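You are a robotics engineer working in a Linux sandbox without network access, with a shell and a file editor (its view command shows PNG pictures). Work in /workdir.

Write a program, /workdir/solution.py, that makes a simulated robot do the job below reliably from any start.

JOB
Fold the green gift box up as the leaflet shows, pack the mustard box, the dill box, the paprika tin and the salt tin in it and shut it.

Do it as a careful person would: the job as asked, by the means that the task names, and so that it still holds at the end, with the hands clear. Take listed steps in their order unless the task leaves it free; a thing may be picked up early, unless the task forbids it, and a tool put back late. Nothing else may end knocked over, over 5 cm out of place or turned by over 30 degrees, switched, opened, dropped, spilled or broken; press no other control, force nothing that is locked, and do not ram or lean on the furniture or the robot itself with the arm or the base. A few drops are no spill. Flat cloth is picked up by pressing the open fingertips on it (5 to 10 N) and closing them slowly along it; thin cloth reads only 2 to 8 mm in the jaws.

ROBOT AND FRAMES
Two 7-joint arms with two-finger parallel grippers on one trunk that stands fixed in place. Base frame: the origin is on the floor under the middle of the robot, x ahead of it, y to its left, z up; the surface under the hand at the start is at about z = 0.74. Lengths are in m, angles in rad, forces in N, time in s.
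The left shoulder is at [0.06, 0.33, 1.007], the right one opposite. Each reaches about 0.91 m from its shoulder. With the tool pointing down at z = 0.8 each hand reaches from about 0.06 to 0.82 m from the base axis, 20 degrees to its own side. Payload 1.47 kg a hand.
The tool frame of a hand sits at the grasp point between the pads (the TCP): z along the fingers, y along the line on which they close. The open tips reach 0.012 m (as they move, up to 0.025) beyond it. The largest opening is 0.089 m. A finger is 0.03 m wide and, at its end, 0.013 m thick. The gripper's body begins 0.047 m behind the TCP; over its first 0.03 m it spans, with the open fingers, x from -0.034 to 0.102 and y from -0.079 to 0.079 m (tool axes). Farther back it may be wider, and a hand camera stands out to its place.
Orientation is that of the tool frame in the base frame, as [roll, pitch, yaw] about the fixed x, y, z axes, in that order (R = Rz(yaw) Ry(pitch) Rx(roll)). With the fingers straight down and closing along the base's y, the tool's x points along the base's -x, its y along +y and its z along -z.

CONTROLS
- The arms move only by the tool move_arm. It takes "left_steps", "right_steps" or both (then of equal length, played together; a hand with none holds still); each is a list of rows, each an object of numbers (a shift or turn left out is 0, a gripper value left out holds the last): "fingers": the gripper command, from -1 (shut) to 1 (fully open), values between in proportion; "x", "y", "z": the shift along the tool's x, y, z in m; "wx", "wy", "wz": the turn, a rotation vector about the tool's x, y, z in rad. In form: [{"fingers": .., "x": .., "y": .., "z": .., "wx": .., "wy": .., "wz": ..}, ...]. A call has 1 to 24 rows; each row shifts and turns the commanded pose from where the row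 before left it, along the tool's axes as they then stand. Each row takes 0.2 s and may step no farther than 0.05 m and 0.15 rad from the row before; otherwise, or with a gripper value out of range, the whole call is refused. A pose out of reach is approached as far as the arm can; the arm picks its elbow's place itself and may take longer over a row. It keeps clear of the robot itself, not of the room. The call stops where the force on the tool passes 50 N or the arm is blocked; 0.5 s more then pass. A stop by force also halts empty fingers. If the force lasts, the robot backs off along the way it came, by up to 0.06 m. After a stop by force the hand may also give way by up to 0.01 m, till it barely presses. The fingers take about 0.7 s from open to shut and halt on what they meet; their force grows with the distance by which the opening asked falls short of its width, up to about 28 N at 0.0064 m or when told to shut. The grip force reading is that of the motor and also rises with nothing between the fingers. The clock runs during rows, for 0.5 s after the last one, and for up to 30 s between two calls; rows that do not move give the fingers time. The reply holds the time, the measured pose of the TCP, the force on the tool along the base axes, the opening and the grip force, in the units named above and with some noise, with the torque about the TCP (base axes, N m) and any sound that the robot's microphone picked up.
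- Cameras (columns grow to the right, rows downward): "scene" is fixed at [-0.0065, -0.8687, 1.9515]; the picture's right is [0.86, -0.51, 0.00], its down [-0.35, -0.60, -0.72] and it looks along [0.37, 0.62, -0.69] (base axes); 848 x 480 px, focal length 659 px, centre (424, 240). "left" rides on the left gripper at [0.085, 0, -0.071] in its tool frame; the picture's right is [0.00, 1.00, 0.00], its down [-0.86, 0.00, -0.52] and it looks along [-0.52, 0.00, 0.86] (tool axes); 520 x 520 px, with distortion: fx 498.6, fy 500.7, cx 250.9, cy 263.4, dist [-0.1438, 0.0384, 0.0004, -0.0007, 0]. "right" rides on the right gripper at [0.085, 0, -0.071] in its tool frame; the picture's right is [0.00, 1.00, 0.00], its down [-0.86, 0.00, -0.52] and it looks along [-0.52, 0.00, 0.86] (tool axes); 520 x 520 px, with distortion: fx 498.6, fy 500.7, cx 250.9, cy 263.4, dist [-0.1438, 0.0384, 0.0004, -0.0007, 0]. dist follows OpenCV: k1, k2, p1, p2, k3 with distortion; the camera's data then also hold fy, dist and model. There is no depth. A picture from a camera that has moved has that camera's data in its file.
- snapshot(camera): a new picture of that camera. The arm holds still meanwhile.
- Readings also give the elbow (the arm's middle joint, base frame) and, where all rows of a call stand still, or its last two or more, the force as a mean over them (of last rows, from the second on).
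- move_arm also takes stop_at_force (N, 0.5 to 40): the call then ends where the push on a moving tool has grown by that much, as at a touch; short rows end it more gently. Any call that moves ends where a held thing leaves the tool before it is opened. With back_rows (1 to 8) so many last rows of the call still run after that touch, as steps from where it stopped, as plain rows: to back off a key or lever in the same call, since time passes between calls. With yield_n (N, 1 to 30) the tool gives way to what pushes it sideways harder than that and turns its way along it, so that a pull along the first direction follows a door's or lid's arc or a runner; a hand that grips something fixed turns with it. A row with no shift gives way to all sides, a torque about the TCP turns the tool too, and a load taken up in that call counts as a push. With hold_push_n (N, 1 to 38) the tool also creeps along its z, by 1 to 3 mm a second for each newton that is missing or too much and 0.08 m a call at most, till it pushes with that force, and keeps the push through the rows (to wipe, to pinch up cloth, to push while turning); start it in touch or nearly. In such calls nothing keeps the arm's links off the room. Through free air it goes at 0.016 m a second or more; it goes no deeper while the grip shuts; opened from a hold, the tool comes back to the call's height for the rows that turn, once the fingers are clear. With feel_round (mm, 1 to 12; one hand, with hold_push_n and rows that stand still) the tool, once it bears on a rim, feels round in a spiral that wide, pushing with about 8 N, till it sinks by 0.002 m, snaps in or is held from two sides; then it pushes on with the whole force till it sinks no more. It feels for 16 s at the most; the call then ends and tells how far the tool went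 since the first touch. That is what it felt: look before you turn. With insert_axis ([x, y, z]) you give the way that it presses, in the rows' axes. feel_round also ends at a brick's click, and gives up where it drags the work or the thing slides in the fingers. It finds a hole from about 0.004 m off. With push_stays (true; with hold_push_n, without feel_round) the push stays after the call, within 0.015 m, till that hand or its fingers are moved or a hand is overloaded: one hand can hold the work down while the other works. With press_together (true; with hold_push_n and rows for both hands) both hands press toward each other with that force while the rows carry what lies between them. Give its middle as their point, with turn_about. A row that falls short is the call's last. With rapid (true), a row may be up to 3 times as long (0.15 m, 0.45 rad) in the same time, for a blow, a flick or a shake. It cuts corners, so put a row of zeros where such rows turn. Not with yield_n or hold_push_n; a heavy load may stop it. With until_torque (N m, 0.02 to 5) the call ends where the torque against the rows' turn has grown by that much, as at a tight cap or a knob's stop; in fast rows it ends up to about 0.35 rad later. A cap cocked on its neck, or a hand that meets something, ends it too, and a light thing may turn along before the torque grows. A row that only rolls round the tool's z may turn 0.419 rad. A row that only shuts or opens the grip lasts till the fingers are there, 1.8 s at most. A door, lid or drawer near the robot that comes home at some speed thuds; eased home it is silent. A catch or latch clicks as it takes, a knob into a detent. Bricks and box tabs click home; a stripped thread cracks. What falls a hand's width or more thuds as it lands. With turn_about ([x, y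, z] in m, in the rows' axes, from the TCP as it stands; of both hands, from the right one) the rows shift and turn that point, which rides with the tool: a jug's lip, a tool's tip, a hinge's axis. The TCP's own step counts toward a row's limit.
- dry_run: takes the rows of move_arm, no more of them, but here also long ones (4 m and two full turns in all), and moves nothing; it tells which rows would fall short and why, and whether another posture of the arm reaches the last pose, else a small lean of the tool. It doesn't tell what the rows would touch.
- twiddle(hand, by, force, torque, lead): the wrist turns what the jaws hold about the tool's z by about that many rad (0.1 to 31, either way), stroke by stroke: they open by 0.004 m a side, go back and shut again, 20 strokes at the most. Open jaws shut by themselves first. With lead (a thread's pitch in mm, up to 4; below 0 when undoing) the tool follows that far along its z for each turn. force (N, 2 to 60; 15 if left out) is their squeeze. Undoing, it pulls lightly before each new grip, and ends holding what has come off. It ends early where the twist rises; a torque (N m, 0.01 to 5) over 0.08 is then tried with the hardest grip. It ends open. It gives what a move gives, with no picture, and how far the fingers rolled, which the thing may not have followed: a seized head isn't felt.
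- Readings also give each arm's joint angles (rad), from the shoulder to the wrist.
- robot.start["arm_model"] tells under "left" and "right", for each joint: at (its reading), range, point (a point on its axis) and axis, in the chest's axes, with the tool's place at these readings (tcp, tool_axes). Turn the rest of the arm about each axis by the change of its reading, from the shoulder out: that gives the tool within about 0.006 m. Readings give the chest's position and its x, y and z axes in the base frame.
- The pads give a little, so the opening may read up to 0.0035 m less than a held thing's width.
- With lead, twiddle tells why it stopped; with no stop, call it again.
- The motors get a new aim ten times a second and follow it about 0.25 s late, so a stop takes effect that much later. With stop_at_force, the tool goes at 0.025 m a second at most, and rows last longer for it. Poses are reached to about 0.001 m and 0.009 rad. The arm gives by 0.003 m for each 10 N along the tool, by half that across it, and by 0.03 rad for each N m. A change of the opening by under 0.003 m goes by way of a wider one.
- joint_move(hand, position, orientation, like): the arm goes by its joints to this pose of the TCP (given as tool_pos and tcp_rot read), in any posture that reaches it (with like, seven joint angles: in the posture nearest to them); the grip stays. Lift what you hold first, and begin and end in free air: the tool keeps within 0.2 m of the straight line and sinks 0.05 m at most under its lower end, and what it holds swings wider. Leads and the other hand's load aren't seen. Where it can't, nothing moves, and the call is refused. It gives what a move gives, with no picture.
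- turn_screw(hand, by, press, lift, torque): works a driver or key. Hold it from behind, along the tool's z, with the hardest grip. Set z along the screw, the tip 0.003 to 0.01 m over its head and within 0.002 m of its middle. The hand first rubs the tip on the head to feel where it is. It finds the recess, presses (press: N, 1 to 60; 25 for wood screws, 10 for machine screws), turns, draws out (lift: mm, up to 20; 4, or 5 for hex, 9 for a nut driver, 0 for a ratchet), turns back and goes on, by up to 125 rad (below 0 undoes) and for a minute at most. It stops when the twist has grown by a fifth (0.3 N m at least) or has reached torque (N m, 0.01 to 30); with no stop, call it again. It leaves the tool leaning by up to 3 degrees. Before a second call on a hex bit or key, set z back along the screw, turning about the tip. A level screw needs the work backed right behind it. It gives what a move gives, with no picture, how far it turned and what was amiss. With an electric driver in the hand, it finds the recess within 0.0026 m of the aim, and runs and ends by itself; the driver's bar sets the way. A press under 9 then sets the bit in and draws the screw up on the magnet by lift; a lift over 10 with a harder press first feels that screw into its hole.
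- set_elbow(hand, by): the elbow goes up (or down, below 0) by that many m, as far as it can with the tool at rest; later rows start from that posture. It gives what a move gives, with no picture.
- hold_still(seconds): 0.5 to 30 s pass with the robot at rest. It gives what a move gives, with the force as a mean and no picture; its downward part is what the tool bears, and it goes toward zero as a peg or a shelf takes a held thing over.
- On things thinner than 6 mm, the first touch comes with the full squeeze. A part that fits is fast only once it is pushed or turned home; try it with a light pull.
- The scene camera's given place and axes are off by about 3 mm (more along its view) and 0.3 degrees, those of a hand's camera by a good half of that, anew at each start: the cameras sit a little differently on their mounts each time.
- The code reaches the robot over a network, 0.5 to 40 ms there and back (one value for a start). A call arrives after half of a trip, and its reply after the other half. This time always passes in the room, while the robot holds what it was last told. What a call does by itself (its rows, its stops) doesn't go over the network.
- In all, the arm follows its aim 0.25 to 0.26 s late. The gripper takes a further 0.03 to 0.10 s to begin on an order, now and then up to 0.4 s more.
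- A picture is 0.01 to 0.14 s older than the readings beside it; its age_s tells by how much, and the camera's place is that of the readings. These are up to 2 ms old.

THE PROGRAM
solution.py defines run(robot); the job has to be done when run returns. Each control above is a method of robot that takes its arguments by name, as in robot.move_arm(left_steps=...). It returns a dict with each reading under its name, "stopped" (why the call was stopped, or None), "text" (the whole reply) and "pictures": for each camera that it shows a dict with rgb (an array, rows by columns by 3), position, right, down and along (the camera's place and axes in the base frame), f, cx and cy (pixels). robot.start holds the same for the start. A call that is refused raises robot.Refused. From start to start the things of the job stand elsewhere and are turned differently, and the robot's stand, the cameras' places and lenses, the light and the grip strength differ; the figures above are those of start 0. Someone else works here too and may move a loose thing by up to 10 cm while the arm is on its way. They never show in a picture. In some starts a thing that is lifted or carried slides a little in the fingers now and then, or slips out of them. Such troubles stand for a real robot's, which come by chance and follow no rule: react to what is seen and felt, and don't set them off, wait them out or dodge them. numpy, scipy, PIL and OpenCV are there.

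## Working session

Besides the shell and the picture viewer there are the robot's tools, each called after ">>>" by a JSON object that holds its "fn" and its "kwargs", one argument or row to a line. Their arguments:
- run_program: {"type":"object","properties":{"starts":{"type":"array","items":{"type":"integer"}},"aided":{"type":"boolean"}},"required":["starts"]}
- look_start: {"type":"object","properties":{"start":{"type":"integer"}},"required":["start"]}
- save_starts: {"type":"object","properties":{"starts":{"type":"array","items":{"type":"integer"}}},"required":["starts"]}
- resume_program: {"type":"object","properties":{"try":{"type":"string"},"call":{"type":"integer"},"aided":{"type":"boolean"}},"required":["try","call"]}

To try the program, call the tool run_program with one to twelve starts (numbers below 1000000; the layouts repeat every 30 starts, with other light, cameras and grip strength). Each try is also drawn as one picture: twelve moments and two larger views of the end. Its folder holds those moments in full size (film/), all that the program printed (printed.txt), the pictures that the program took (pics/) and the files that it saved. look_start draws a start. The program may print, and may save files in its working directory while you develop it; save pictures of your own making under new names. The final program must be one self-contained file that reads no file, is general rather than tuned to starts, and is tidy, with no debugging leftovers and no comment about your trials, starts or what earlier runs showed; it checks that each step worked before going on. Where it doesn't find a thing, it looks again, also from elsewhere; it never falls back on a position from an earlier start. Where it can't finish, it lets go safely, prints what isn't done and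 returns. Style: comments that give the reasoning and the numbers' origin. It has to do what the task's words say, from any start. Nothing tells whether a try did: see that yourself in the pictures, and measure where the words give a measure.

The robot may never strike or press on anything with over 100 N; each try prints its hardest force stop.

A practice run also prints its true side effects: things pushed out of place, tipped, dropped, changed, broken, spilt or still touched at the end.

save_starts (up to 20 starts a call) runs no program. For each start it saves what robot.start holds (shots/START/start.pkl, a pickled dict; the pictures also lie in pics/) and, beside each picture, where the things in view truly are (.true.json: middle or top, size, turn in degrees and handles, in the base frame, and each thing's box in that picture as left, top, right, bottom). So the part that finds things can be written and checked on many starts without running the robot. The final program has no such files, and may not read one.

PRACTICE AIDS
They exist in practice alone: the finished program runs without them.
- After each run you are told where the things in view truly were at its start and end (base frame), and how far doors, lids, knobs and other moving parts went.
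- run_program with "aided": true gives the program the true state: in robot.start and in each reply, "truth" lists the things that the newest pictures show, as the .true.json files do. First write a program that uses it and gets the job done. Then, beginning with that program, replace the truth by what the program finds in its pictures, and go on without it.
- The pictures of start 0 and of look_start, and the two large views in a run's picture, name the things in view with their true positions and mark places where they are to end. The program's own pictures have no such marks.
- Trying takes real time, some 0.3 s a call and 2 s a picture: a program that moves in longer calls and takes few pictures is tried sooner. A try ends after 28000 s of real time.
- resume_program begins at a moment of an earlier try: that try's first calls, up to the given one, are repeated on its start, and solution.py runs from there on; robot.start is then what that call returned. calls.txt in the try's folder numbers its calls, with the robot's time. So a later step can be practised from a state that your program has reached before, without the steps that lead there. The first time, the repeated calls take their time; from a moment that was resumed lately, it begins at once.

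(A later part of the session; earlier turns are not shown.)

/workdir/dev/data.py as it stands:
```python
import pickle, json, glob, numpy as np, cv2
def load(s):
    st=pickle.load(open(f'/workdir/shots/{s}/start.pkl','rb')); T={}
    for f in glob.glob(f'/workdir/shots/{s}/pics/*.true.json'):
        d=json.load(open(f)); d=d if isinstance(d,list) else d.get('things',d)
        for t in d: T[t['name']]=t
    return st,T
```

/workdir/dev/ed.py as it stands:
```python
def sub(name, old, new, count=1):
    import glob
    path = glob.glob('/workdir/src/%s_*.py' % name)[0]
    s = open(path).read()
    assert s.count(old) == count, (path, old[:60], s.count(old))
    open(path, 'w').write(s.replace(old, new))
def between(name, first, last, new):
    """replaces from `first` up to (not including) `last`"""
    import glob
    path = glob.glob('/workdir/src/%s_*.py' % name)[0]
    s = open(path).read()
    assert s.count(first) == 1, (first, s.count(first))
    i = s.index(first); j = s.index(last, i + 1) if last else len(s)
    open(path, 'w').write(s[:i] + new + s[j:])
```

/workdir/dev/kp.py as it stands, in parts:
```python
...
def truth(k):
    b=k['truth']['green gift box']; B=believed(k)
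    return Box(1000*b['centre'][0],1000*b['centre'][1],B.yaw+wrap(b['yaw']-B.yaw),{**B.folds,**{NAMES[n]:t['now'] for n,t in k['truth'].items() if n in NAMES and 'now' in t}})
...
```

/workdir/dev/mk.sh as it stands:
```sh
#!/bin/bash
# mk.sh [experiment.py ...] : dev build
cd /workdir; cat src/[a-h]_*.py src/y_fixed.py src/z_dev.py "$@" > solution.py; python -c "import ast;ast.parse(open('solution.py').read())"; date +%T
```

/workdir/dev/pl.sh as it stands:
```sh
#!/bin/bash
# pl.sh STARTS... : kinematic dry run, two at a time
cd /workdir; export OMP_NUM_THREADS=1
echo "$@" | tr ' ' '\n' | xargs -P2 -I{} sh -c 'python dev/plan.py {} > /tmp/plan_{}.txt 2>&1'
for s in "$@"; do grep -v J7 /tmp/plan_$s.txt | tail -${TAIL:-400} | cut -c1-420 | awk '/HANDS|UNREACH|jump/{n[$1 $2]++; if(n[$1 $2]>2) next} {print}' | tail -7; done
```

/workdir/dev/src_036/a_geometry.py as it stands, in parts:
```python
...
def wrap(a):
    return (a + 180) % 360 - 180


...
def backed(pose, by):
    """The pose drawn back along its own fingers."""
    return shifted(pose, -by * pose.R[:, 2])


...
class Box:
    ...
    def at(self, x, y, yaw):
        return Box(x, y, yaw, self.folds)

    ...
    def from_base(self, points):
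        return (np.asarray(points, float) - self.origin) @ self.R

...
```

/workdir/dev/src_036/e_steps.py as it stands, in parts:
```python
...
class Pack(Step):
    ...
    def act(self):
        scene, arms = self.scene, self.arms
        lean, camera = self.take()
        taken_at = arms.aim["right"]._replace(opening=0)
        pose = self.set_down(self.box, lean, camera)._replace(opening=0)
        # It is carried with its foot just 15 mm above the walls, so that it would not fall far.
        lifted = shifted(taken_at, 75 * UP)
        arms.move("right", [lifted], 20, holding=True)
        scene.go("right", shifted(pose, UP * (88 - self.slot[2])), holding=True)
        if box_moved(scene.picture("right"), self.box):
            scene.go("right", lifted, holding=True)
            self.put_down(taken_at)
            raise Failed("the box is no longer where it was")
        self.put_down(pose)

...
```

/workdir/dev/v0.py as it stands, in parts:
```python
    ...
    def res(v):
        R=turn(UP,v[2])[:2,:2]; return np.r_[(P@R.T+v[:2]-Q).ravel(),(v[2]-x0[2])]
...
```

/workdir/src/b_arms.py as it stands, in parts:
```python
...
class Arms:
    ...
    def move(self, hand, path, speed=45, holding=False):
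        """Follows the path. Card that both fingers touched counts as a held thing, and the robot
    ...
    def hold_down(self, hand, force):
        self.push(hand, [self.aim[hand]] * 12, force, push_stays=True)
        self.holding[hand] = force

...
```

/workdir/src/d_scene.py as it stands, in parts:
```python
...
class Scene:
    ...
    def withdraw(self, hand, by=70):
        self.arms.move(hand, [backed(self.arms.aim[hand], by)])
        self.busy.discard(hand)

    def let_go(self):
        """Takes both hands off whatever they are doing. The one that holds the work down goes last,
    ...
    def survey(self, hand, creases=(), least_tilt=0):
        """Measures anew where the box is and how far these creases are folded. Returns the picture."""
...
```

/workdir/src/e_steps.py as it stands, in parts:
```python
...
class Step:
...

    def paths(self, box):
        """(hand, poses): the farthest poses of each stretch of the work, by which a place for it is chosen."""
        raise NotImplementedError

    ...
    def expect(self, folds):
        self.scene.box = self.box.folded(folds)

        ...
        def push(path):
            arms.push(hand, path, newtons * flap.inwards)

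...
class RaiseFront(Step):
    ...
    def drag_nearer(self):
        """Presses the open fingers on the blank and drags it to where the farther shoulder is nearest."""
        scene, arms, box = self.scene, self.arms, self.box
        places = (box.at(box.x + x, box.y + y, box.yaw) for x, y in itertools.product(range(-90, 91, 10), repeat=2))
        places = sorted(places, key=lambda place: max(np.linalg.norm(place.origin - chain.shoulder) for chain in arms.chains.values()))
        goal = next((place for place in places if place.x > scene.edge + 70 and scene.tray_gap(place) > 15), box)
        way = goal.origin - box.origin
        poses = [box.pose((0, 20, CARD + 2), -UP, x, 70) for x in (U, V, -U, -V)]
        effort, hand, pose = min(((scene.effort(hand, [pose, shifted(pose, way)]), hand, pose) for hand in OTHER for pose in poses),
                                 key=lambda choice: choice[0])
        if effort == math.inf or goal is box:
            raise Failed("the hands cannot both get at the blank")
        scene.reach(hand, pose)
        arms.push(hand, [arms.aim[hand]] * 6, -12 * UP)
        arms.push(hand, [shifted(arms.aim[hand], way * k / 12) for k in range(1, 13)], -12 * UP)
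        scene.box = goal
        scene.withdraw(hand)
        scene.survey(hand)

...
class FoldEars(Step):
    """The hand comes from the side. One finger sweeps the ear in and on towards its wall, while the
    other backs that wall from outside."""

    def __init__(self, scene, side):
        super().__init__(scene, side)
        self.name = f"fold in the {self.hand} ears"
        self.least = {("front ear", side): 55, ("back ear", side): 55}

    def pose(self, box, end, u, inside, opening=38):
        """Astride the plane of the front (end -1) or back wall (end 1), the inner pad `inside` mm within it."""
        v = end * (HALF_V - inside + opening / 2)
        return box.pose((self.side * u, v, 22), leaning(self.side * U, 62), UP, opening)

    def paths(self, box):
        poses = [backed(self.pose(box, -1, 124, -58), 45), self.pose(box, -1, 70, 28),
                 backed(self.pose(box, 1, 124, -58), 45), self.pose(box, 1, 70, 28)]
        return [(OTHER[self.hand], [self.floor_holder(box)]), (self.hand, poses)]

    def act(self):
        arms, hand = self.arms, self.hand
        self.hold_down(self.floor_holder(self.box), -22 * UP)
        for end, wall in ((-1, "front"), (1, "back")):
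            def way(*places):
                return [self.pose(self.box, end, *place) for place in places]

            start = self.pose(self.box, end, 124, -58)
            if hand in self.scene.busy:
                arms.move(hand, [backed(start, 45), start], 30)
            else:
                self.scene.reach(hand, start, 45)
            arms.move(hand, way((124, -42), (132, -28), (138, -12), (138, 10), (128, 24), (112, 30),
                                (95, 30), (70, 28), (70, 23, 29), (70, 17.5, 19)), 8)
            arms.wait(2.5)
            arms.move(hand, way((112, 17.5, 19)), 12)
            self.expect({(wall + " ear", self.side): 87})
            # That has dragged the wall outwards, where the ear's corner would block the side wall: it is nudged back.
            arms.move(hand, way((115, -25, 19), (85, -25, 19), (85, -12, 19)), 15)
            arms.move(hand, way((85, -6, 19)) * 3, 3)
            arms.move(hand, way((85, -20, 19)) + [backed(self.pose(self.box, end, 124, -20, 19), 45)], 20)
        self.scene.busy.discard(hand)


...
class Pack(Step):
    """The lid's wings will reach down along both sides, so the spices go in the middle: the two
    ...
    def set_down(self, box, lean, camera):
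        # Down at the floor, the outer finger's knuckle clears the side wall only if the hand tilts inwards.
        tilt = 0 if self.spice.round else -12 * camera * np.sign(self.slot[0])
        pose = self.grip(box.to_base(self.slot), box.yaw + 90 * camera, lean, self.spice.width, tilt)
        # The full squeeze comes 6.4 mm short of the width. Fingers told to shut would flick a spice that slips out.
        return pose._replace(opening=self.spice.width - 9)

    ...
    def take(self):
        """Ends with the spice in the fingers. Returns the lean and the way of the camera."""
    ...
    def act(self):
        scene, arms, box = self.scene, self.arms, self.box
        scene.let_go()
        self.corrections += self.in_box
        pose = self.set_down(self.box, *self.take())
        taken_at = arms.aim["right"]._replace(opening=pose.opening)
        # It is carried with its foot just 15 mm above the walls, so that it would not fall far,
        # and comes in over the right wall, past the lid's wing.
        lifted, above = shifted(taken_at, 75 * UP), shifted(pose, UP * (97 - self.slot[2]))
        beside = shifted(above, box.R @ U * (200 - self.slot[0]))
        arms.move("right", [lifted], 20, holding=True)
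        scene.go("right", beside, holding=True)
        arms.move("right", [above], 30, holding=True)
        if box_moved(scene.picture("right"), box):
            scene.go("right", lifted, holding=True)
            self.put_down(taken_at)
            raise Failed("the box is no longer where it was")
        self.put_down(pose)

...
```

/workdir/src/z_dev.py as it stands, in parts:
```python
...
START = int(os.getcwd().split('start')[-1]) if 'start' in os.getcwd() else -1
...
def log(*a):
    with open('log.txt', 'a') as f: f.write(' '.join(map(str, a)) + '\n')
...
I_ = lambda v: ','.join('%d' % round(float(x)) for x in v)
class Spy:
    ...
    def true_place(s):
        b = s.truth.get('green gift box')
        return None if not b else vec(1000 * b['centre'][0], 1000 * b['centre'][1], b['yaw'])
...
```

```bash
cd /workdir; awk '/STEP fold in the left/{p=1} /STEP fold in the right/{p=0} p' runs/038_start16/log.txt | cut -c1-150 | tail -34; cat dev/kp.py
```

```text
107 t250 move<travel:1338 r 108,28,91 F 0,0,0 o0 H-0 box 0,-2,0,0 
108 t250 move<travel:1338 r 53,-15,58 F 0,0,1 o0 H0 box 0,-2,0,0 
109 snap right picture_<reach 
110 t252 move<reach:1338 r 40,-2,10 F 0,0,0 o0 H-0 box 0,-2,0,0 
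111 t255 push<hold_down:1338 r 41,-2,8 F 2,0,24 o0 H0 box 0,-2,0,0 
112 t259 move<travel:1347 l -164,-133,44 F 0,-1,1 o38 H25 box 0,-2,0,0 
113 t260 move<reach:1347 l -125,-135,23 F 0,1,-1 o38 H24 box 0,-2,0,0 
114 t265 move<act:1348 l -76,-47,23 F -1,1,1 o38 H23 box 0,-2,0,0 lfe=131 fw=87
115 t267 move<act:1348 l -70,-50,22 F 0,-3,0 o18 H23 box 0,-1,0,0 lfe=154 fw=91
116 t270 wait<act:1350 l -70,-49,22 F -1,-3,0 o18 H23 box 0,-1,0,0 
117 t271 move<act:1351 l -112,-48,22 F 0,-1,0 o18 H23 box 0,-1,-1,0 lfe=88 fw=86
118 t273 move<act:1354 l -84,-78,22 F 0,-2,0 o18 H22 box 0,-1,-1,0 fw=91
   TEXT stops so far: 1, the hardest at 50 N
   TEXT stopped in row 4 (right hand): the force on the tool passed its limit at 50 N (the readings are from after the stop); the commanded pose is no
   STOP stopped in row 4 (right hand): the force on the tool passed its limit at 50 N (the readings are from
119 t275 move<act:1355 l -85,-73,21 F -1,0,0 o18 H-0 box -1,2,-2,0 
120 t278 push<hold_down:1355 r 40,-1,8 F 0,0,22 o0 H0 box -1,2,-2,0 fw=89
121 t278 move<act:1355 l -85,-72,23 F 0,-2,0 o18 H22 box -1,2,-2,0 fw=92
122 t280 move<act:1356 l -165,-86,43 F 0,0,0 o19 H22 box -1,2,-2,0 fw=86
123 t283 move<act:1345 l -127,135,26 F -3,2,3 o38 H22 box -1,2,-2,0 lbe=-53 bw=83
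124 t288 move<act:1348 l -82,52,25 F -14,7,0 o41 H26 box 8,12,-10,0 lbe=-73 bw=99 lfe=90 fw=84
   TEXT stopped in row 1 (left hand): the held thing left the tool; the commanded pose is now the measured one
   STOP stopped in row 1 (left hand): the held thing left the tool; the commanded pose is now the measured o
125 t289 move<act:1348 l -80,51,25 F 0,0,0 o29 H26 box 8,12,-10,0 lbe=-45 bw=96 lfe=88
126 t291 move<act:1348 l -72,48,21 F 0,0,1 o19 H26 box 8,12,-10,0 bw=92 fw=86
127 t294 wait<act:1350 l -72,48,21 F 0,-1,0 o19 H25 box 8,12,-10,0 
128 t295 move<act:1351 l -114,47,22 F 0,-1,0 o19 H28 box 8,12,-10,0 
129 t297 move<act:1354 l -87,78,22 F -2,0,0 o19 H26 box 8,12,-10,0 lbe=-65
130 t298 move<act:1355 l -87,71,22 F -1,1,0 o19 H26 box 8,12,-10,0 lbe=-56 bw=90
131 t300 move<act:1356 l -164,87,43 F 0,-1,0 o19 H25 box 7,12,-10,0 lbe=-53 bw=83
132 t305 move<travel:0 l -38,10,381 F 1,0,0 o89 H24 box 7,12,-10,0 
133 snap left picture_<look_at 
SURVEY 496,293,-100 box -2,-4,0,0 lfe=87(88) lbe=87(?) l=-57(-37) cpu0.9
VISION-ERR None {'lid': -37.4}
# kept pictures of a run, with the truth
import sys,os,glob,json,pickle,time,cv2,numpy as np
np.set_printoptions(precision=1,suppress=True,linewidth=170)
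S={}
for f in sorted(glob.glob('/workdir/src/[a-f]_*.py')): exec(compile(open(f).read(),f,'exec'),S)
globals().update(S)
NAMES = {'front wall': 'front', 'back wall': 'back', 'lid': 'lid', 'tuck flap': 'tuck'}
for s_, n_ in ((-1, 'left'), (1, 'right')):
    for a_, b_ in (('front ear', 'front ear'), ('back ear', 'back ear'), ('lid wing', 'wing'), ('outer wall', 'outer'), ('wall top', 'strip'), ('inner wall', 'inner')):
        NAMES[n_ + ' ' + a_] = (b_, s_)
SHORT = {v: ''.join(w[0] for w in k.split()) for k, v in NAMES.items()}
def load(run):
    K=pickle.load(open(f'/workdir/runs/{run}/kept.pkl','rb'))
    F=sorted((f for f in glob.glob(f'/workdir/runs/{run}/pics/*.png') if not os.path.basename(f).startswith('000')),key=lambda f:int(os.path.basename(f).split('_')[0]))
    if len(F)!=len(K): print('count differs',run,len(F),len(K)); F=F[len(F)-len(K):] if len(F)>len(K) else F
    for k,f in zip(K,F): k['file']=f; k['run']=run
    return K
def data_of(k):
    d=json.load(open(k['file'][:-3]+'json')); d['rgb']=cv2.imread(k['file'])[...,::-1].copy(); return d
def pic(k): return Picture(data_of(k),k['balls'],k['state']['shifts'][k['camera']])
def believed(k): return Box(*k['state']['box'])
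def truth(k):
    b=k['truth']['green gift box']; B=believed(k)
    return Box(1000*b['centre'][0],1000*b['centre'][1],B.yaw+wrap(b['yaw']-B.yaw),{**B.folds,**{NAMES[n]:t['now'] for n,t in k['truth'].items() if n in NAMES and 'now' in t}})
def err(B,T): return np.r_[T.from_base(B.origin)[:2],wrap(B.yaw-T.yaw)]
def overlay(k,boxes=(),colour=False,label=''):
    P=pic(k); im=np.clip(P.rgb[...,::-1]*1.3,0,255).astype(np.uint8).copy()
    if colour: im=np.dstack([(card_colour(P)*200).astype(np.uint8)]*3)
    im[P.seen==0]=im[P.seen==0]//2+np.uint8([40,0,40])
    for B,c in zip(boxes,((0,0,255),(0,255,255))):
        for f in card_faces(B,P.place): cv2.polylines(im,[np.round(16*P.pixels(f)).astype(np.int32)],True,c,1,cv2.LINE_AA,4)
    cv2.putText(im,'%s %d %s'%(k['run'][4:],k['n'],label),(4,16),0,0.5,(0,255,255)); return im
def sheet(ims,cols,out='/workdir/dev/m.png',sc=1):
    ims=[cv2.resize(i,None,fx=sc,fy=sc,interpolation=cv2.INTER_AREA) for i in ims]
    while len(ims)%cols: ims.append(np.zeros_like(ims[0]))
    cv2.imwrite(out,np.vstack([np.hstack(ims[i:i+cols]) for i in range(0,len(ims),cols)]))
```

```bash
cd /workdir; grep -h "passed its limit" runs/0{2[7-9],3*}_start*/log.txt | grep STOP | sed 's/.*(\(left\|right\) hand).*limit at \([0-9]*\) N.*/\2/' | sort -n | uniq -c; for d in runs/03[3-8]_start*; do awk -v d=${d#runs/} '/^STEP/{st=$2" "$3" "$4" "$5} /STOP.*passed its limit/{h=$0; sub(/.*in row/,"row",h); sub(/hand.*/,"",h); getline; print d, st, "|", h, "|", substr($0,1,95)}' $d/log.txt; done; grep -n "push_stays" dev/*.py | head
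```

```text
     21 50
      1 65
      1 67
      1 81
033_start13 roll the left side | row 1 (right  | 241 t534 move<grip:1420 l -97,-23,28 F 0,1,0 o10 H1 box -2,-1,0,0 lwt=69 liw=111
033_start20 raise the front wall | row 4 (left  | 40 t98 move<act:1219 r 38,-26,42 F 1,-2,3 o0 H2 box 0,5,2,0 fw=136 lfe=-2 rfe=-2
033_start20 raise the front wall | row 4 (left  | 42 t103 move<act:1219 r 37,-18,39 F 0,0,5 o0 H3 box 0,9,3,0 fw=140 lfe=-12 rfe=-12 low=1 row=1
033_start6 roll the left side | row 3 (right  | 231 t509 move<follow:1419 l -92,-21,25 F 0,0,1 o22 H2 box -2,0,0,0 lwt=90 liw=73
034_start0 bend the lid's wings | row 3 (left  | 376 t847 move<reach:1761 l 10,-58,82 F -1,-3,8 o47 H-0 box 32,16,-2,90 m@21,5,36/89 d@98,2,36/8
034_start16 raise the front wall | row 7 (left  | 39 t96 move<act:1218 r -37,-25,36 F 0,-1,2 o0 H6 box 0,10,-3,0 lfe=-6 fw=137 rfe=-6
034_start3 bend the lid's wings | row 3 (left  | 375 t827 move<reach:1761 l 15,-53,79 F -1,-1,6 o49 H1 box 34,24,-1,91 m@24,10,37/91 d@98,11,37/
034_start5 roll the left side | row 2 (right  | 234 t511 move<follow:1427 l -92,-23,27 F 0,0,1 o20 H1 box -2,0,0,0 lwt=94 liw=68
036_start1 raise the front wall | row 7 (left  | 43 t111 move<act:1226 r 37,-17,44 F 1,2,6 o0 H1 box 2,5,2,0 rfe=-5 fw=137 lfe=-5
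036_start20 raise the front wall | row 7 (left  | 39 t102 move<act:1226 r 36,-20,39 F -1,-1,3 o0 H1 box 2,8,3,0 fw=140 lfe=-11 rfe=-11
036_start25 roll the left side | row 4 (right  | 284 t606 move<follow:1429 l -94,-23,25 F 0,0,0 o23 H2 box -4,-1,0,0 low=89 lwt=97 liw=64
037_start1 raise the front wall | row 5 (left  | 43 t121 move<act:1227 r 37,-24,42 F 0,-1,4 o0 H3 box 1,5,2,0 rfe=-5 fw=137 lfe=-5
037_start1 raise the front wall | row 4 (left  | 45 t126 move<act:1227 r 37,-14,40 F 0,-1,4 o0 H4 box 2,12,4,0 rfe=-12 fw=140 lfe=-12
037_start20 raise the front wall | row 5 (left  | 39 t98 move<act:1227 r 37,-25,41 F 1,-1,3 o0 H3 box 2,5,3,0 fw=137 lfe=-5 rfe=-5 row=1
037_start20 raise the front wall | row 4 (left  | 41 t103 move<act:1227 r 36,-16,39 F 0,0,5 o0 H3 box 3,11,4,0 fw=140 lfe=-13 rfe=-13 lbe=1
037_start3 roll the left side | row 4 (right  | 212 t500 move<follow:1430 l -91,-23,25 F 0,-2,4 o23 H2 box -2,-1,-1,0 low=89 lwt=98 liw=63
038_start16 fold in the left | row 4 (right  | 119 t275 move<act:1355 l -85,-73,21 F -1,0,0 o18 H-0 box -1,2,-2,0 
038_start3 roll the right side | row 3 (left  | 177 t439 move<follow:1436 r 93,-21,30 F 0,0,3 o15 H1 box 0,1,0,0 riw=93 rwt=77
dev/e3.py:13:    g.go(left=[g.cmd['left']]*4,hold_push_n=12,push_stays=True); g.pr('press','left',B); print(g.last['text'].split('\n')[-3:])
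dev/e4.py:17:            g.go(left=[(g.cmd['left'][0]-B[1][:,1]*0.012,R)],step=0.004,hold_push_n=10,push_stays=(k==3)); g.pr('drag','left',B)
dev/e4.py:39:        g.go(left=[g.cmd['left']]*4,hold_push_n=15,push_stays=True); g.pr('press','left',B)
dev/e5.py:10:        g.go(left=[g.cmd['left']]*4,hold_push_n=25,push_stays=True); g.pr('press','left',B); B=g.B=g.box()
dev/e5.py:33:        g.go(right=[g.cmd['right']]*4,hold_push_n=20,push_stays=True); g.pr('press','right',B); B=g.B=g.box()
dev/e6.py:10:        g.go(left=[g.cmd['left']]*5,hold_push_n=33,insert_axis=[float(x) for x in g.cmd['left'][1].T@[0,0,-1]],push_stays=True); g.pr('press','left',B); B=g.B=g.box()
dev/e6.py:35:        g.go(right=[g.cmd['right']]*4,hold_push_n=20,insert_axis=[float(x) for x in g.cmd['right'][1].T@[0,0,-1]],push_stays=True); g.pr('press','right',B); B=g.B=g.box()
dev/fake.py:39:            if kw.get('push_stays'): s.r[h+'_ft_force']=[0,0,kw['hold_push_n']]
```

```bash
cd /workdir; awk '/STEP pack the mus/{p=1} /STEP pack the pap/{p=0} p' runs/038_start20/log.txt | grep -v "snap\|TEXT\|travel:0" | cut -c1-130 | head -42
```

```text
STEP pack the mustard box call 222 cpu45
223 t496 move<withdraw:1580 r 73,-34,83 F -1,1,0 o0 H-1 box 11,-5,-1,0 l=-38
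224 t499 move<travel:1582 l -301,-139,286 F 0,0,0 o89 H1 box 11,-5,-1,0 
225 t503 move<travel:1582 r 368,110,78 F 0,0,1 o60 H-1 box 11,-5,-1,0 
227 t504 move<take:1582 r 369,112,41 F 0,0,0 o60 H-0 box 11,-5,-1,0 
228 t508 touch<take:1582 r 370,111,11 F 0,-1,0 o60 H-0 box 11,-5,-1,0 
229 t509 move<grip:1582 r 370,112,9 F 0,0,1 o42 H0 box 11,-5,-1,0 
230 t511 move<act:1588 r 369,112,82 F 0,0,-2 o42 H0 box 11,-5,-1,0 m@368,109,86/0
231 t516 move<travel:1589 r 235,36,82 F 0,1,0 o42 H0 box 11,-5,-1,0 m@238,38,85/10
232 t518 move<travel:1589 r 199,3,84 F 0,0,-1 o42 H0 box 11,-5,-1,0 m@201,6,89/12
233 t521 move<act:1590 r -34,1,83 F 0,0,0 o42 H0 box 11,-5,-1,0 m@-33,4,87/12
235 t522 move<put_down:1595 r -34,3,20 F 0,0,-1 o42 H-0 box 11,-5,-1,0 m@-32,6,24/12
236 t524 touch<put_down:1595 r -34,2,12 F 0,1,1 o42 H0 box 10,-5,-1,0 m@-32,5,16/12
237 t525 move<grip:1595 r -33,2,13 F 0,0,0 o51 H-0 box 10,-5,-1,0 m@-33,5,12/0
238 t526 move<rise:1595 r -33,2,98 F 1,-1,0 o51 H0 box 10,-5,-1,0 
SURVEY 521,131,-90 box -1,1,0,0 l=-40(-38) cpu0.5
PACKED mustard box True True -45,10,12,-178,0
STEP pack the dill box call 240 cpu47
241 t536 move<travel:1582 r 460,220,76 F 0,1,0 o60 H-0 box -1,1,0,0 
243 t538 move<take:1582 r 463,221,43 F 0,0,0 o60 H-0 box -1,1,0,0 
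244 t542 touch<take:1582 r 463,222,12 F 0,0,1 o60 H1 box -1,1,0,0 
245 t543 move<grip:1582 r 463,221,9 F 0,-1,0 o42 H0 box -1,1,0,0 
246 t544 move<act:1588 r 464,221,84 F 0,0,0 o42 H0 box -1,1,0,0 d@463,216,88/0
247 t550 move<travel:1589 r 214,24,141 F 0,0,1 o42 H-1 box -1,1,0,0 d@215,29,142/11
248 t551 move<travel:1589 r 200,2,83 F -1,0,1 o42 H0 box -1,1,0,0 d@200,7,85/12
249 t552 move<act:1590 r 34,3,85 F 1,1,0 o42 H1 box -1,1,0,0 d@33,9,87/12
SABOTAGE ('fall', 19, 0, 0, 25)
251 t554 move<put_:1595 r 52,2,33 F 0,-1,1 o42 H0 box -1,1,0,0 d@52,8,34/12
252 t555 move<grip:1595 r 52,2,33 F 0,0,0 o47 H1 box -1,1,0,0 d@54,7,12/0
FAILED sabotage
253 t556 move<grip:0 r 51,2,38 F -1,1,0 o72 H0 box 7,1,0,0 m@-37,10,12/0 d@61,7,12/0
254 t557 move<withdraw:0 r 31,3,136 F 1,1,1 o72 H-0 box 7,1,0,0 
SURVEY 521,124,-90 box 0,1,0,0 l=-40(-38) cpu0.6
PACKED dill box False True 55,7,12,180,0
257 t566 move<travel:1582 r 26,-12,77 F 0,0,1 o54 H-0 box 0,1,0,0 
259 t568 move<take:1582 r 38,0,47 F 0,0,2 o54 H-0 box 0,1,0,0 
260 t572 touch<take:1582 r 49,8,21 F -1,-2,3 o54 H-0 box 0,1,0,0 
261 t572 move<grip:1582 r 52,9,18 F 0,0,1 o33 H0 box 3,2,0,0 d@58,8,12/0
FAILED the dill box is not in the fingers
262 t573 move<grip:0 r 50,9,20 F 0,0,2 o58 H0 box 1,2,0,0 
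263 t574 move<withdraw:0 r 12,-22,108 F 1,0,0 o58 H-0 box 1,2,0,0 
SURVEY 522,124,-90 box 1,1,0,0 l=-40(-38) cpu0.5
```

```bash
cd /workdir; awk '/^21[3-9] |^22[0-3] |^SURVEY/{print}' runs/038_start20/log.txt | awk '/^213 /{p=1} p' | head -12 | cut -c1-130; echo; for d in runs/03[4-8]_start*; do awk -v d=${d#runs/} '/^SURVEY/{split($4,a,","); if (a[1]^2+a[2]^2>16 || a[3]^2>4) s=s" ["st": "$4"]"} /^STEP/{st=$2"-"$4} END{if(s)print d,s}' $d/log.txt; done | cut -c1-260
```

```text
213 t482 move<follow:1430 l -89,-22,23 F 8,0,0 o23 H22 box 0,0,0,0 low=89 lwt=98 liw=63
214 t483 move<follow:1436 l -94,-23,29 F 4,0,-6 o16 H22 box -2,-1,0,0 lwt=79 liw=90
215 t484 move<grip:1437 l -97,-23,30 F -2,-1,-6 o10 H22 box -2,-1,0,0 low=90 lwt=70 liw=110
216 t486 move<grip:1438 l -97,-23,31 F -1,0,2 o10 H21 box -2,-1,0,0 lwt=80 liw=100
217 t488 touch<act:1439 l -97,-20,20 F -3,-1,7 o10 H21 box -2,-1,0,0 lwt=84 liw=96
218 t490 move<grip:1440 l -96,-20,20 F 1,0,0 o17 H22 box -2,-1,0,0 liw=95
219 t490 move<grip:1441 l -96,-20,22 F 0,1,0 o51 H20 box -2,-1,0,0 
220 t491 move<withdraw:1442 l -95,-22,88 F 0,0,-2 o50 H21 box -2,-1,0,0 fw=87
221 t494 move<travel:0 l -47,10,386 F 0,0,0 o89 H21 box -2,-1,0,0 
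222 snap left picture_<look_at 
SURVEY 527,143,-89 box 1,0,0,0 low=88(?) liw=98(95) l=-39(-38) cpu0.8
223 t496 move<withdraw:1580 r 73,-34,83 F -1,1,0 o0 H-1 box 11,-5,-1,0 l=-38

034_start0  [bend-lid's: -289,-10,62,90] [bend-lid's: 35,33,-4,90]
034_start16  [bend-lid's: 0,-7,1,0] [bend-lid's: 1,-5,0,0]
034_start2  [bend-lid's: 2,-4,1,0]
034_start29  [shut-lid: 2,-4,-1,0]
034_start3  [bend-lid's: -307,-23,64,90] [bend-lid's: -4,2,0,90] [bend-lid's: 35,39,-2,90]
036_start0  [bend-lid's: 0,-5,0,0]
036_start1  [bend-lid's: 1,-6,0,0]
036_start10  [bend-lid's: 0,-7,0,0]
036_start16  [bend-lid's: 1,-6,0,0]
036_start25  [pack-mustard: 1,-4,0,0]
036_start3  [bend-lid's: 0,-6,1,0]
037_start25  [roll-right: -1,-4,0,0] [lift-left: -3,-4,-1,0] [roll-left: -2,-4,0,0] [bend-lid's: -1,-5,0,0]
038_start1  [bend-lid's: 1,-6,0,0]
038_start16  [fold-the: -2,-4,0,0]
038_start3  [bend-lid's: 1,-5,0,0]
```

```bash
cd /workdir; for d in runs/03[678]_start*; do awk -v d=${d#runs/} '/^STEP/{st=substr($2,1,4)"-"substr($4,1,2)substr($5,1,2)} /^SURVEY/{split($4,p,",")} / box -?[0-9]/&&!/^SURVEY/{for(i=1;i<=NF;i++) if($i=="box") split($(i+1),a,","); if ($3 ~ /withdraw/ && $8=="o0") s=s" "st":"(a[1]-p[1])","(a[2]-p[2])","(a[3]-p[3]); for(k in a)p[k]=a[k]} END{print substr(d,1,3) substr(d,10),s}' $d/log.txt; done | cut -c1-230 | head -12
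```

```text
0360  rais-frwa:0,0,0 rais-frwa:12,-3,0 rais-frwa:12,-5,0 lift-bawa:-1,-1,0 fold-thri:1,-1,0 lift-lesi:0,-1,0 pack-mubo:11,-5,-1 bend-liwi:0,0,0
0361  rais-frwa:-1,0,0 lift-bawa:-1,-2,0 fold-thri:1,-1,0 lift-lesi:0,-1,1 pack-mubo:8,-2,-1 pack-sati:0,0,0 bend-liwi:0,0,0
03610  rais-frwa:0,0,0 rais-frwa:11,-9,-1 rais-frwa:11,-2,0 lift-bawa:0,-1,0 fold-thri:2,-2,0 lift-risi:0,0,0 lift-lesi:0,0,0 pack-mubo:9,-2,0 bend-liwi:0,0,0
03616  rais-frwa:0,1,0 lift-bawa:-1,-1,0 fold-thri:1,-1,0 lift-lesi:0,0,0 pack-mubo:6,-2,-1 bend-liwi:0,0,0
03620  rais-frwa:-6,-2,0 lift-bawa:0,0,0 fold-thri:0,0,0 lift-lesi:0,-1,0 bend-liwi:0,0,0
03625  rais-frwa:15,-17,-1 lift-bawa:0,0,0 fold-thri:0,-1,0 lift-risi:0,0,0 roll-risi:0,-1,0 lift-lesi:0,-1,0
0363  rais-frwa:8,-1,0 lift-bawa:-1,0,0 fold-thri:1,0,0 lift-lesi:-1,0,0 pack-mubo:9,-3,-1 bend-liwi:0,0,0
0366  rais-frwa:-8,-1,-1 lift-bawa:-1,0,0 fold-thri:1,0,0 lift-lesi:0,-1,0 roll-lesi:0,0,0 bend-liwi:-1,0,0
0371  rais-frwa:0,0,0 lift-bawa:-1,-1,0 fold-thri:5,-3,0 lift-lesi:-1,0,0 pack-mubo:8,-3,-1
03720  rais-frwa:-7,-3,0 lift-bawa:-1,-1,0 fold-thri:1,-1,0 lift-lesi:0,0,0 pack-mubo:4,-2,-1
03725  rais-frwa:14,-15,-1 lift-bawa:-1,-1,0 fold-thri:1,-2,0 lift-risi:0,-1,0 roll-risi:0,-1,0 roll-risi:0,0,0 lift-lesi:0,-1,0 pack-mubo:5,-4,-1 bend-liwi:0,-1,0
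0373  rais-frwa:7,-1,0 lift-bawa:-1,-1,0 fold-thri:1,-1,0 lift-lesi:0,-1,0 pack-mubo:11,-2,0
```

```bash
cd /workdir/dev; python - <<'EOF'
from ed import *
sub('d', '''        self.arms.move(hand, [backed(self.arms.aim[hand], by)])
''', '''        """The hand first stops straining where it stands, or it would drag the box along."""
        pose = self.arms.pose(hand)
        self.arms.move(hand, [pose, backed(pose, by)])
''')
sub('e', '''    other backs that wall from outside."""

    def __init__(self, scene, side):
''', '''    other backs that wall from outside."""

    tilt = 30       # from above, the lid's wing would hide a back ear that is still out

    def __init__(self, scene, side):
''')
sub('e', '''        poses = [backed(self.pose(box, -1, 124, -58), 45), self.pose(box, -1, 70, 28),
                 backed(self.pose(box, 1, 124, -58), 45), self.pose(box, 1, 70, 28)]
''', '''        poses = [pose for end in (-1, 1) for pose in (backed(self.start(box, end), 45), self.pose(box, end, 70, 28))]
''')
sub('e', '''    def paths(self, box):
        poses = [pose for end''', '''    def start(self, box, end):
        """Behind the ear, whose tip stands up to 50 mm out from the wall; the finger is 13 mm thick."""
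        return self.pose(box, end, 120, -72)

    def paths(self, box):
        poses = [pose for end''')
sub('e', '''            start = self.pose(self.box, end, 124, -58)
''', '''            if self.box.folds.get((wall + " ear", self.side), 0) >= 55:
                continue
            start = self.start(self.box, end)
''')
sub('e', '''way((124, -42), (132, -28)''', '''way((121, -54), (124, -42), (132, -28)''')
sub('e', '''        scene, arms, box = self.scene, self.arms, self.box
        scene.let_go()
        self.corrections += self.in_box
''', '''        scene, arms = self.scene, self.arms
        if scene.busy:
            scene.let_go()
            scene.survey("right")
        box = self.box
        self.corrections += self.in_box
''')
sub('e', '''        pose = self.set_down(self.box, *self.take())''', '''        pose = self.set_down(box, *self.take())''')
sub('b', '''self.push(hand, [self.aim[hand]] * 12, force, push_stays=True)''', '''self.push(hand, [self.aim[hand]] * 12, force)''')
EOF
cd ..; cat > dev/x_sab3.py <<'EOF'

_eact = FoldEars.act
def eact_(s):
    s.tries = getattr(s, 'tries', 0) + 1
    skip = {16: ('front', 'back'), 0: ('back', 'front'), 18: ('back',)}.get(START, ())
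    if s.tries == 1 and skip:
        wall = skip[(s.side + 1) // 2 % len(skip)]
        log('SABOTAGE skip', wall); s.expect({(wall + ' ear', s.side): 87})
    _eact(s)
FoldEars.act = eact_
EOF
dev/mk.sh dev/x_sab3.py; (SMOKE=1 OMP_NUM_THREADS=1 python dev/plan.py 20 2>&1 | grep -v J7 | tail -3 | cut -c1-400); dev/pl.sh 10 18 25 29
```

```text
19:51:34
  UNREACHABLE right [ 0.4 -0.3  1.1] [-1.1 -0.7  0.9  2.1  0.5  1.5  2.7]
20 t978 cpu32 r a-25>40 c1 H(-30,29) az150 l40 c1[10s] LiftBa-1@95,140,-0[5s] FoldEa-1@95,140,-90[0s] m0[0s] d0[0s] p0[1s] s0[1s] shut0 
10 t991 cpu28 l a25>-40 c1 H(62,35) az0 l32 c1[3s] LiftBa-1@95,140,-0[2s] FoldEa-1@75,200,-90[3s] LiftSi+1@95,180,-105[3s] Pack+1@75,140,-90[0s] m0[0s] d18[0s] p18[1s] s-12[1s] shut30 
18 t986 cpu28 r a-25>40 c-1 H(-29,29) az150 l32 c1[10s] LiftBa-1@95,140,0[3s] FoldEa-1@75,140,-90[1s] m0[0s] d0[0s] p0[1s] s-12[1s] shut55 
25 t1039 cpu34 drag l a25>-40 c1 H(64,38) az-15 l40 c1[3s] LiftBa-1@95,160,0[2s] FoldEa-1@95,300,-75[1s] FoldEa+1@75,300,-90[2s] LiftSi+1@95,380,-90[1s] RollSi+1@75,180,-90[4s] m18[0s] d18[0s] p18[1s] s18[1s] BendLi+1@75,160,-97[0s] shut0 
29 t964 cpu33 r a-45>-40 c1 H(-65,29) az150 l40 c1[10s] LiftBa-1@95,140,-0[4s] FoldEa-1@75,140,-90[1s] m18[0s] d0[0s] p0[1s] s18[1s] shut30 
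```

```bash
cd /workdir; sed -i "s/if kw.get('push_stays'):/if kw.get('hold_push_n',0)>=20:/" dev/fake.py; cat > dev/res.sh <<'EOF'
#!/bin/bash
# res.sh RUN : one block per start: failures, retries, stops
cd /workdir/runs
for d in $1_start*; do echo "== ${d#*start}: $(cat $d/printed.txt | tail -2 | cut -c1-100 | tr '\n' ' ')"
awk '/^STEP/{st=substr($2,1,5)"-"substr($3,1,2)substr($4,1,3)substr($5,1,3)} /^(FAILED|VISION|SABOT|PACKED)/||/STOP.*(limit|blocked|reach)/{s=$0; sub(/^ +/,"",s); gsub(/stopped in |the force on the tool passed its |\(the readings.*|; the commanded.*/,"",s); print "   "st": "substr(s,1,110)}' $d/log.txt; done
EOF
chmod +x dev/res.sh; cat dev/x_sab3.py > dev/x_cur.py; cat >> src/z_dev.py <<'EOF'
_pdone0 = Pack.done
def pdone0_(s):
    r = _pdone0(s); T = s.arms.robot.truth.get(s.spice_name); p = s.arms.robot.true_place()
    if T and p is not None:
        q = s.box.at(*p).from_base(1000 * np.array(T['centre']))
        if not r or np.abs(q - s.slot - (0, 2, -9)).max() > 5: log('PACKED', s.spice_name, r, s.in_box, I_([*q, wrap(T.get('yaw', 0) - s.box.yaw - 90), T.get('tilt', 0)]))
    elif not r: log('PACKED', s.spice_name, r, s.in_box)
    return r
Pack.done = pdone0_
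EOF
dev/mk.sh dev/x_sab3.py; (SMOKE=1 OMP_NUM_THREADS=1 python dev/plan.py 20 2>&1 | grep -v J7 | tail -1 | cut -c1-400)
```

```text
19:53:26
20 t777 cpu31 r a-25>40 c1 H(-30,29) az150 l40 c1[9s] LiftBa-1@95,140,-0[6s] FoldEa-1@95,140,-90[0s] m0[0s] d0[0s] p0[1s] s0[1s] shut0 
```

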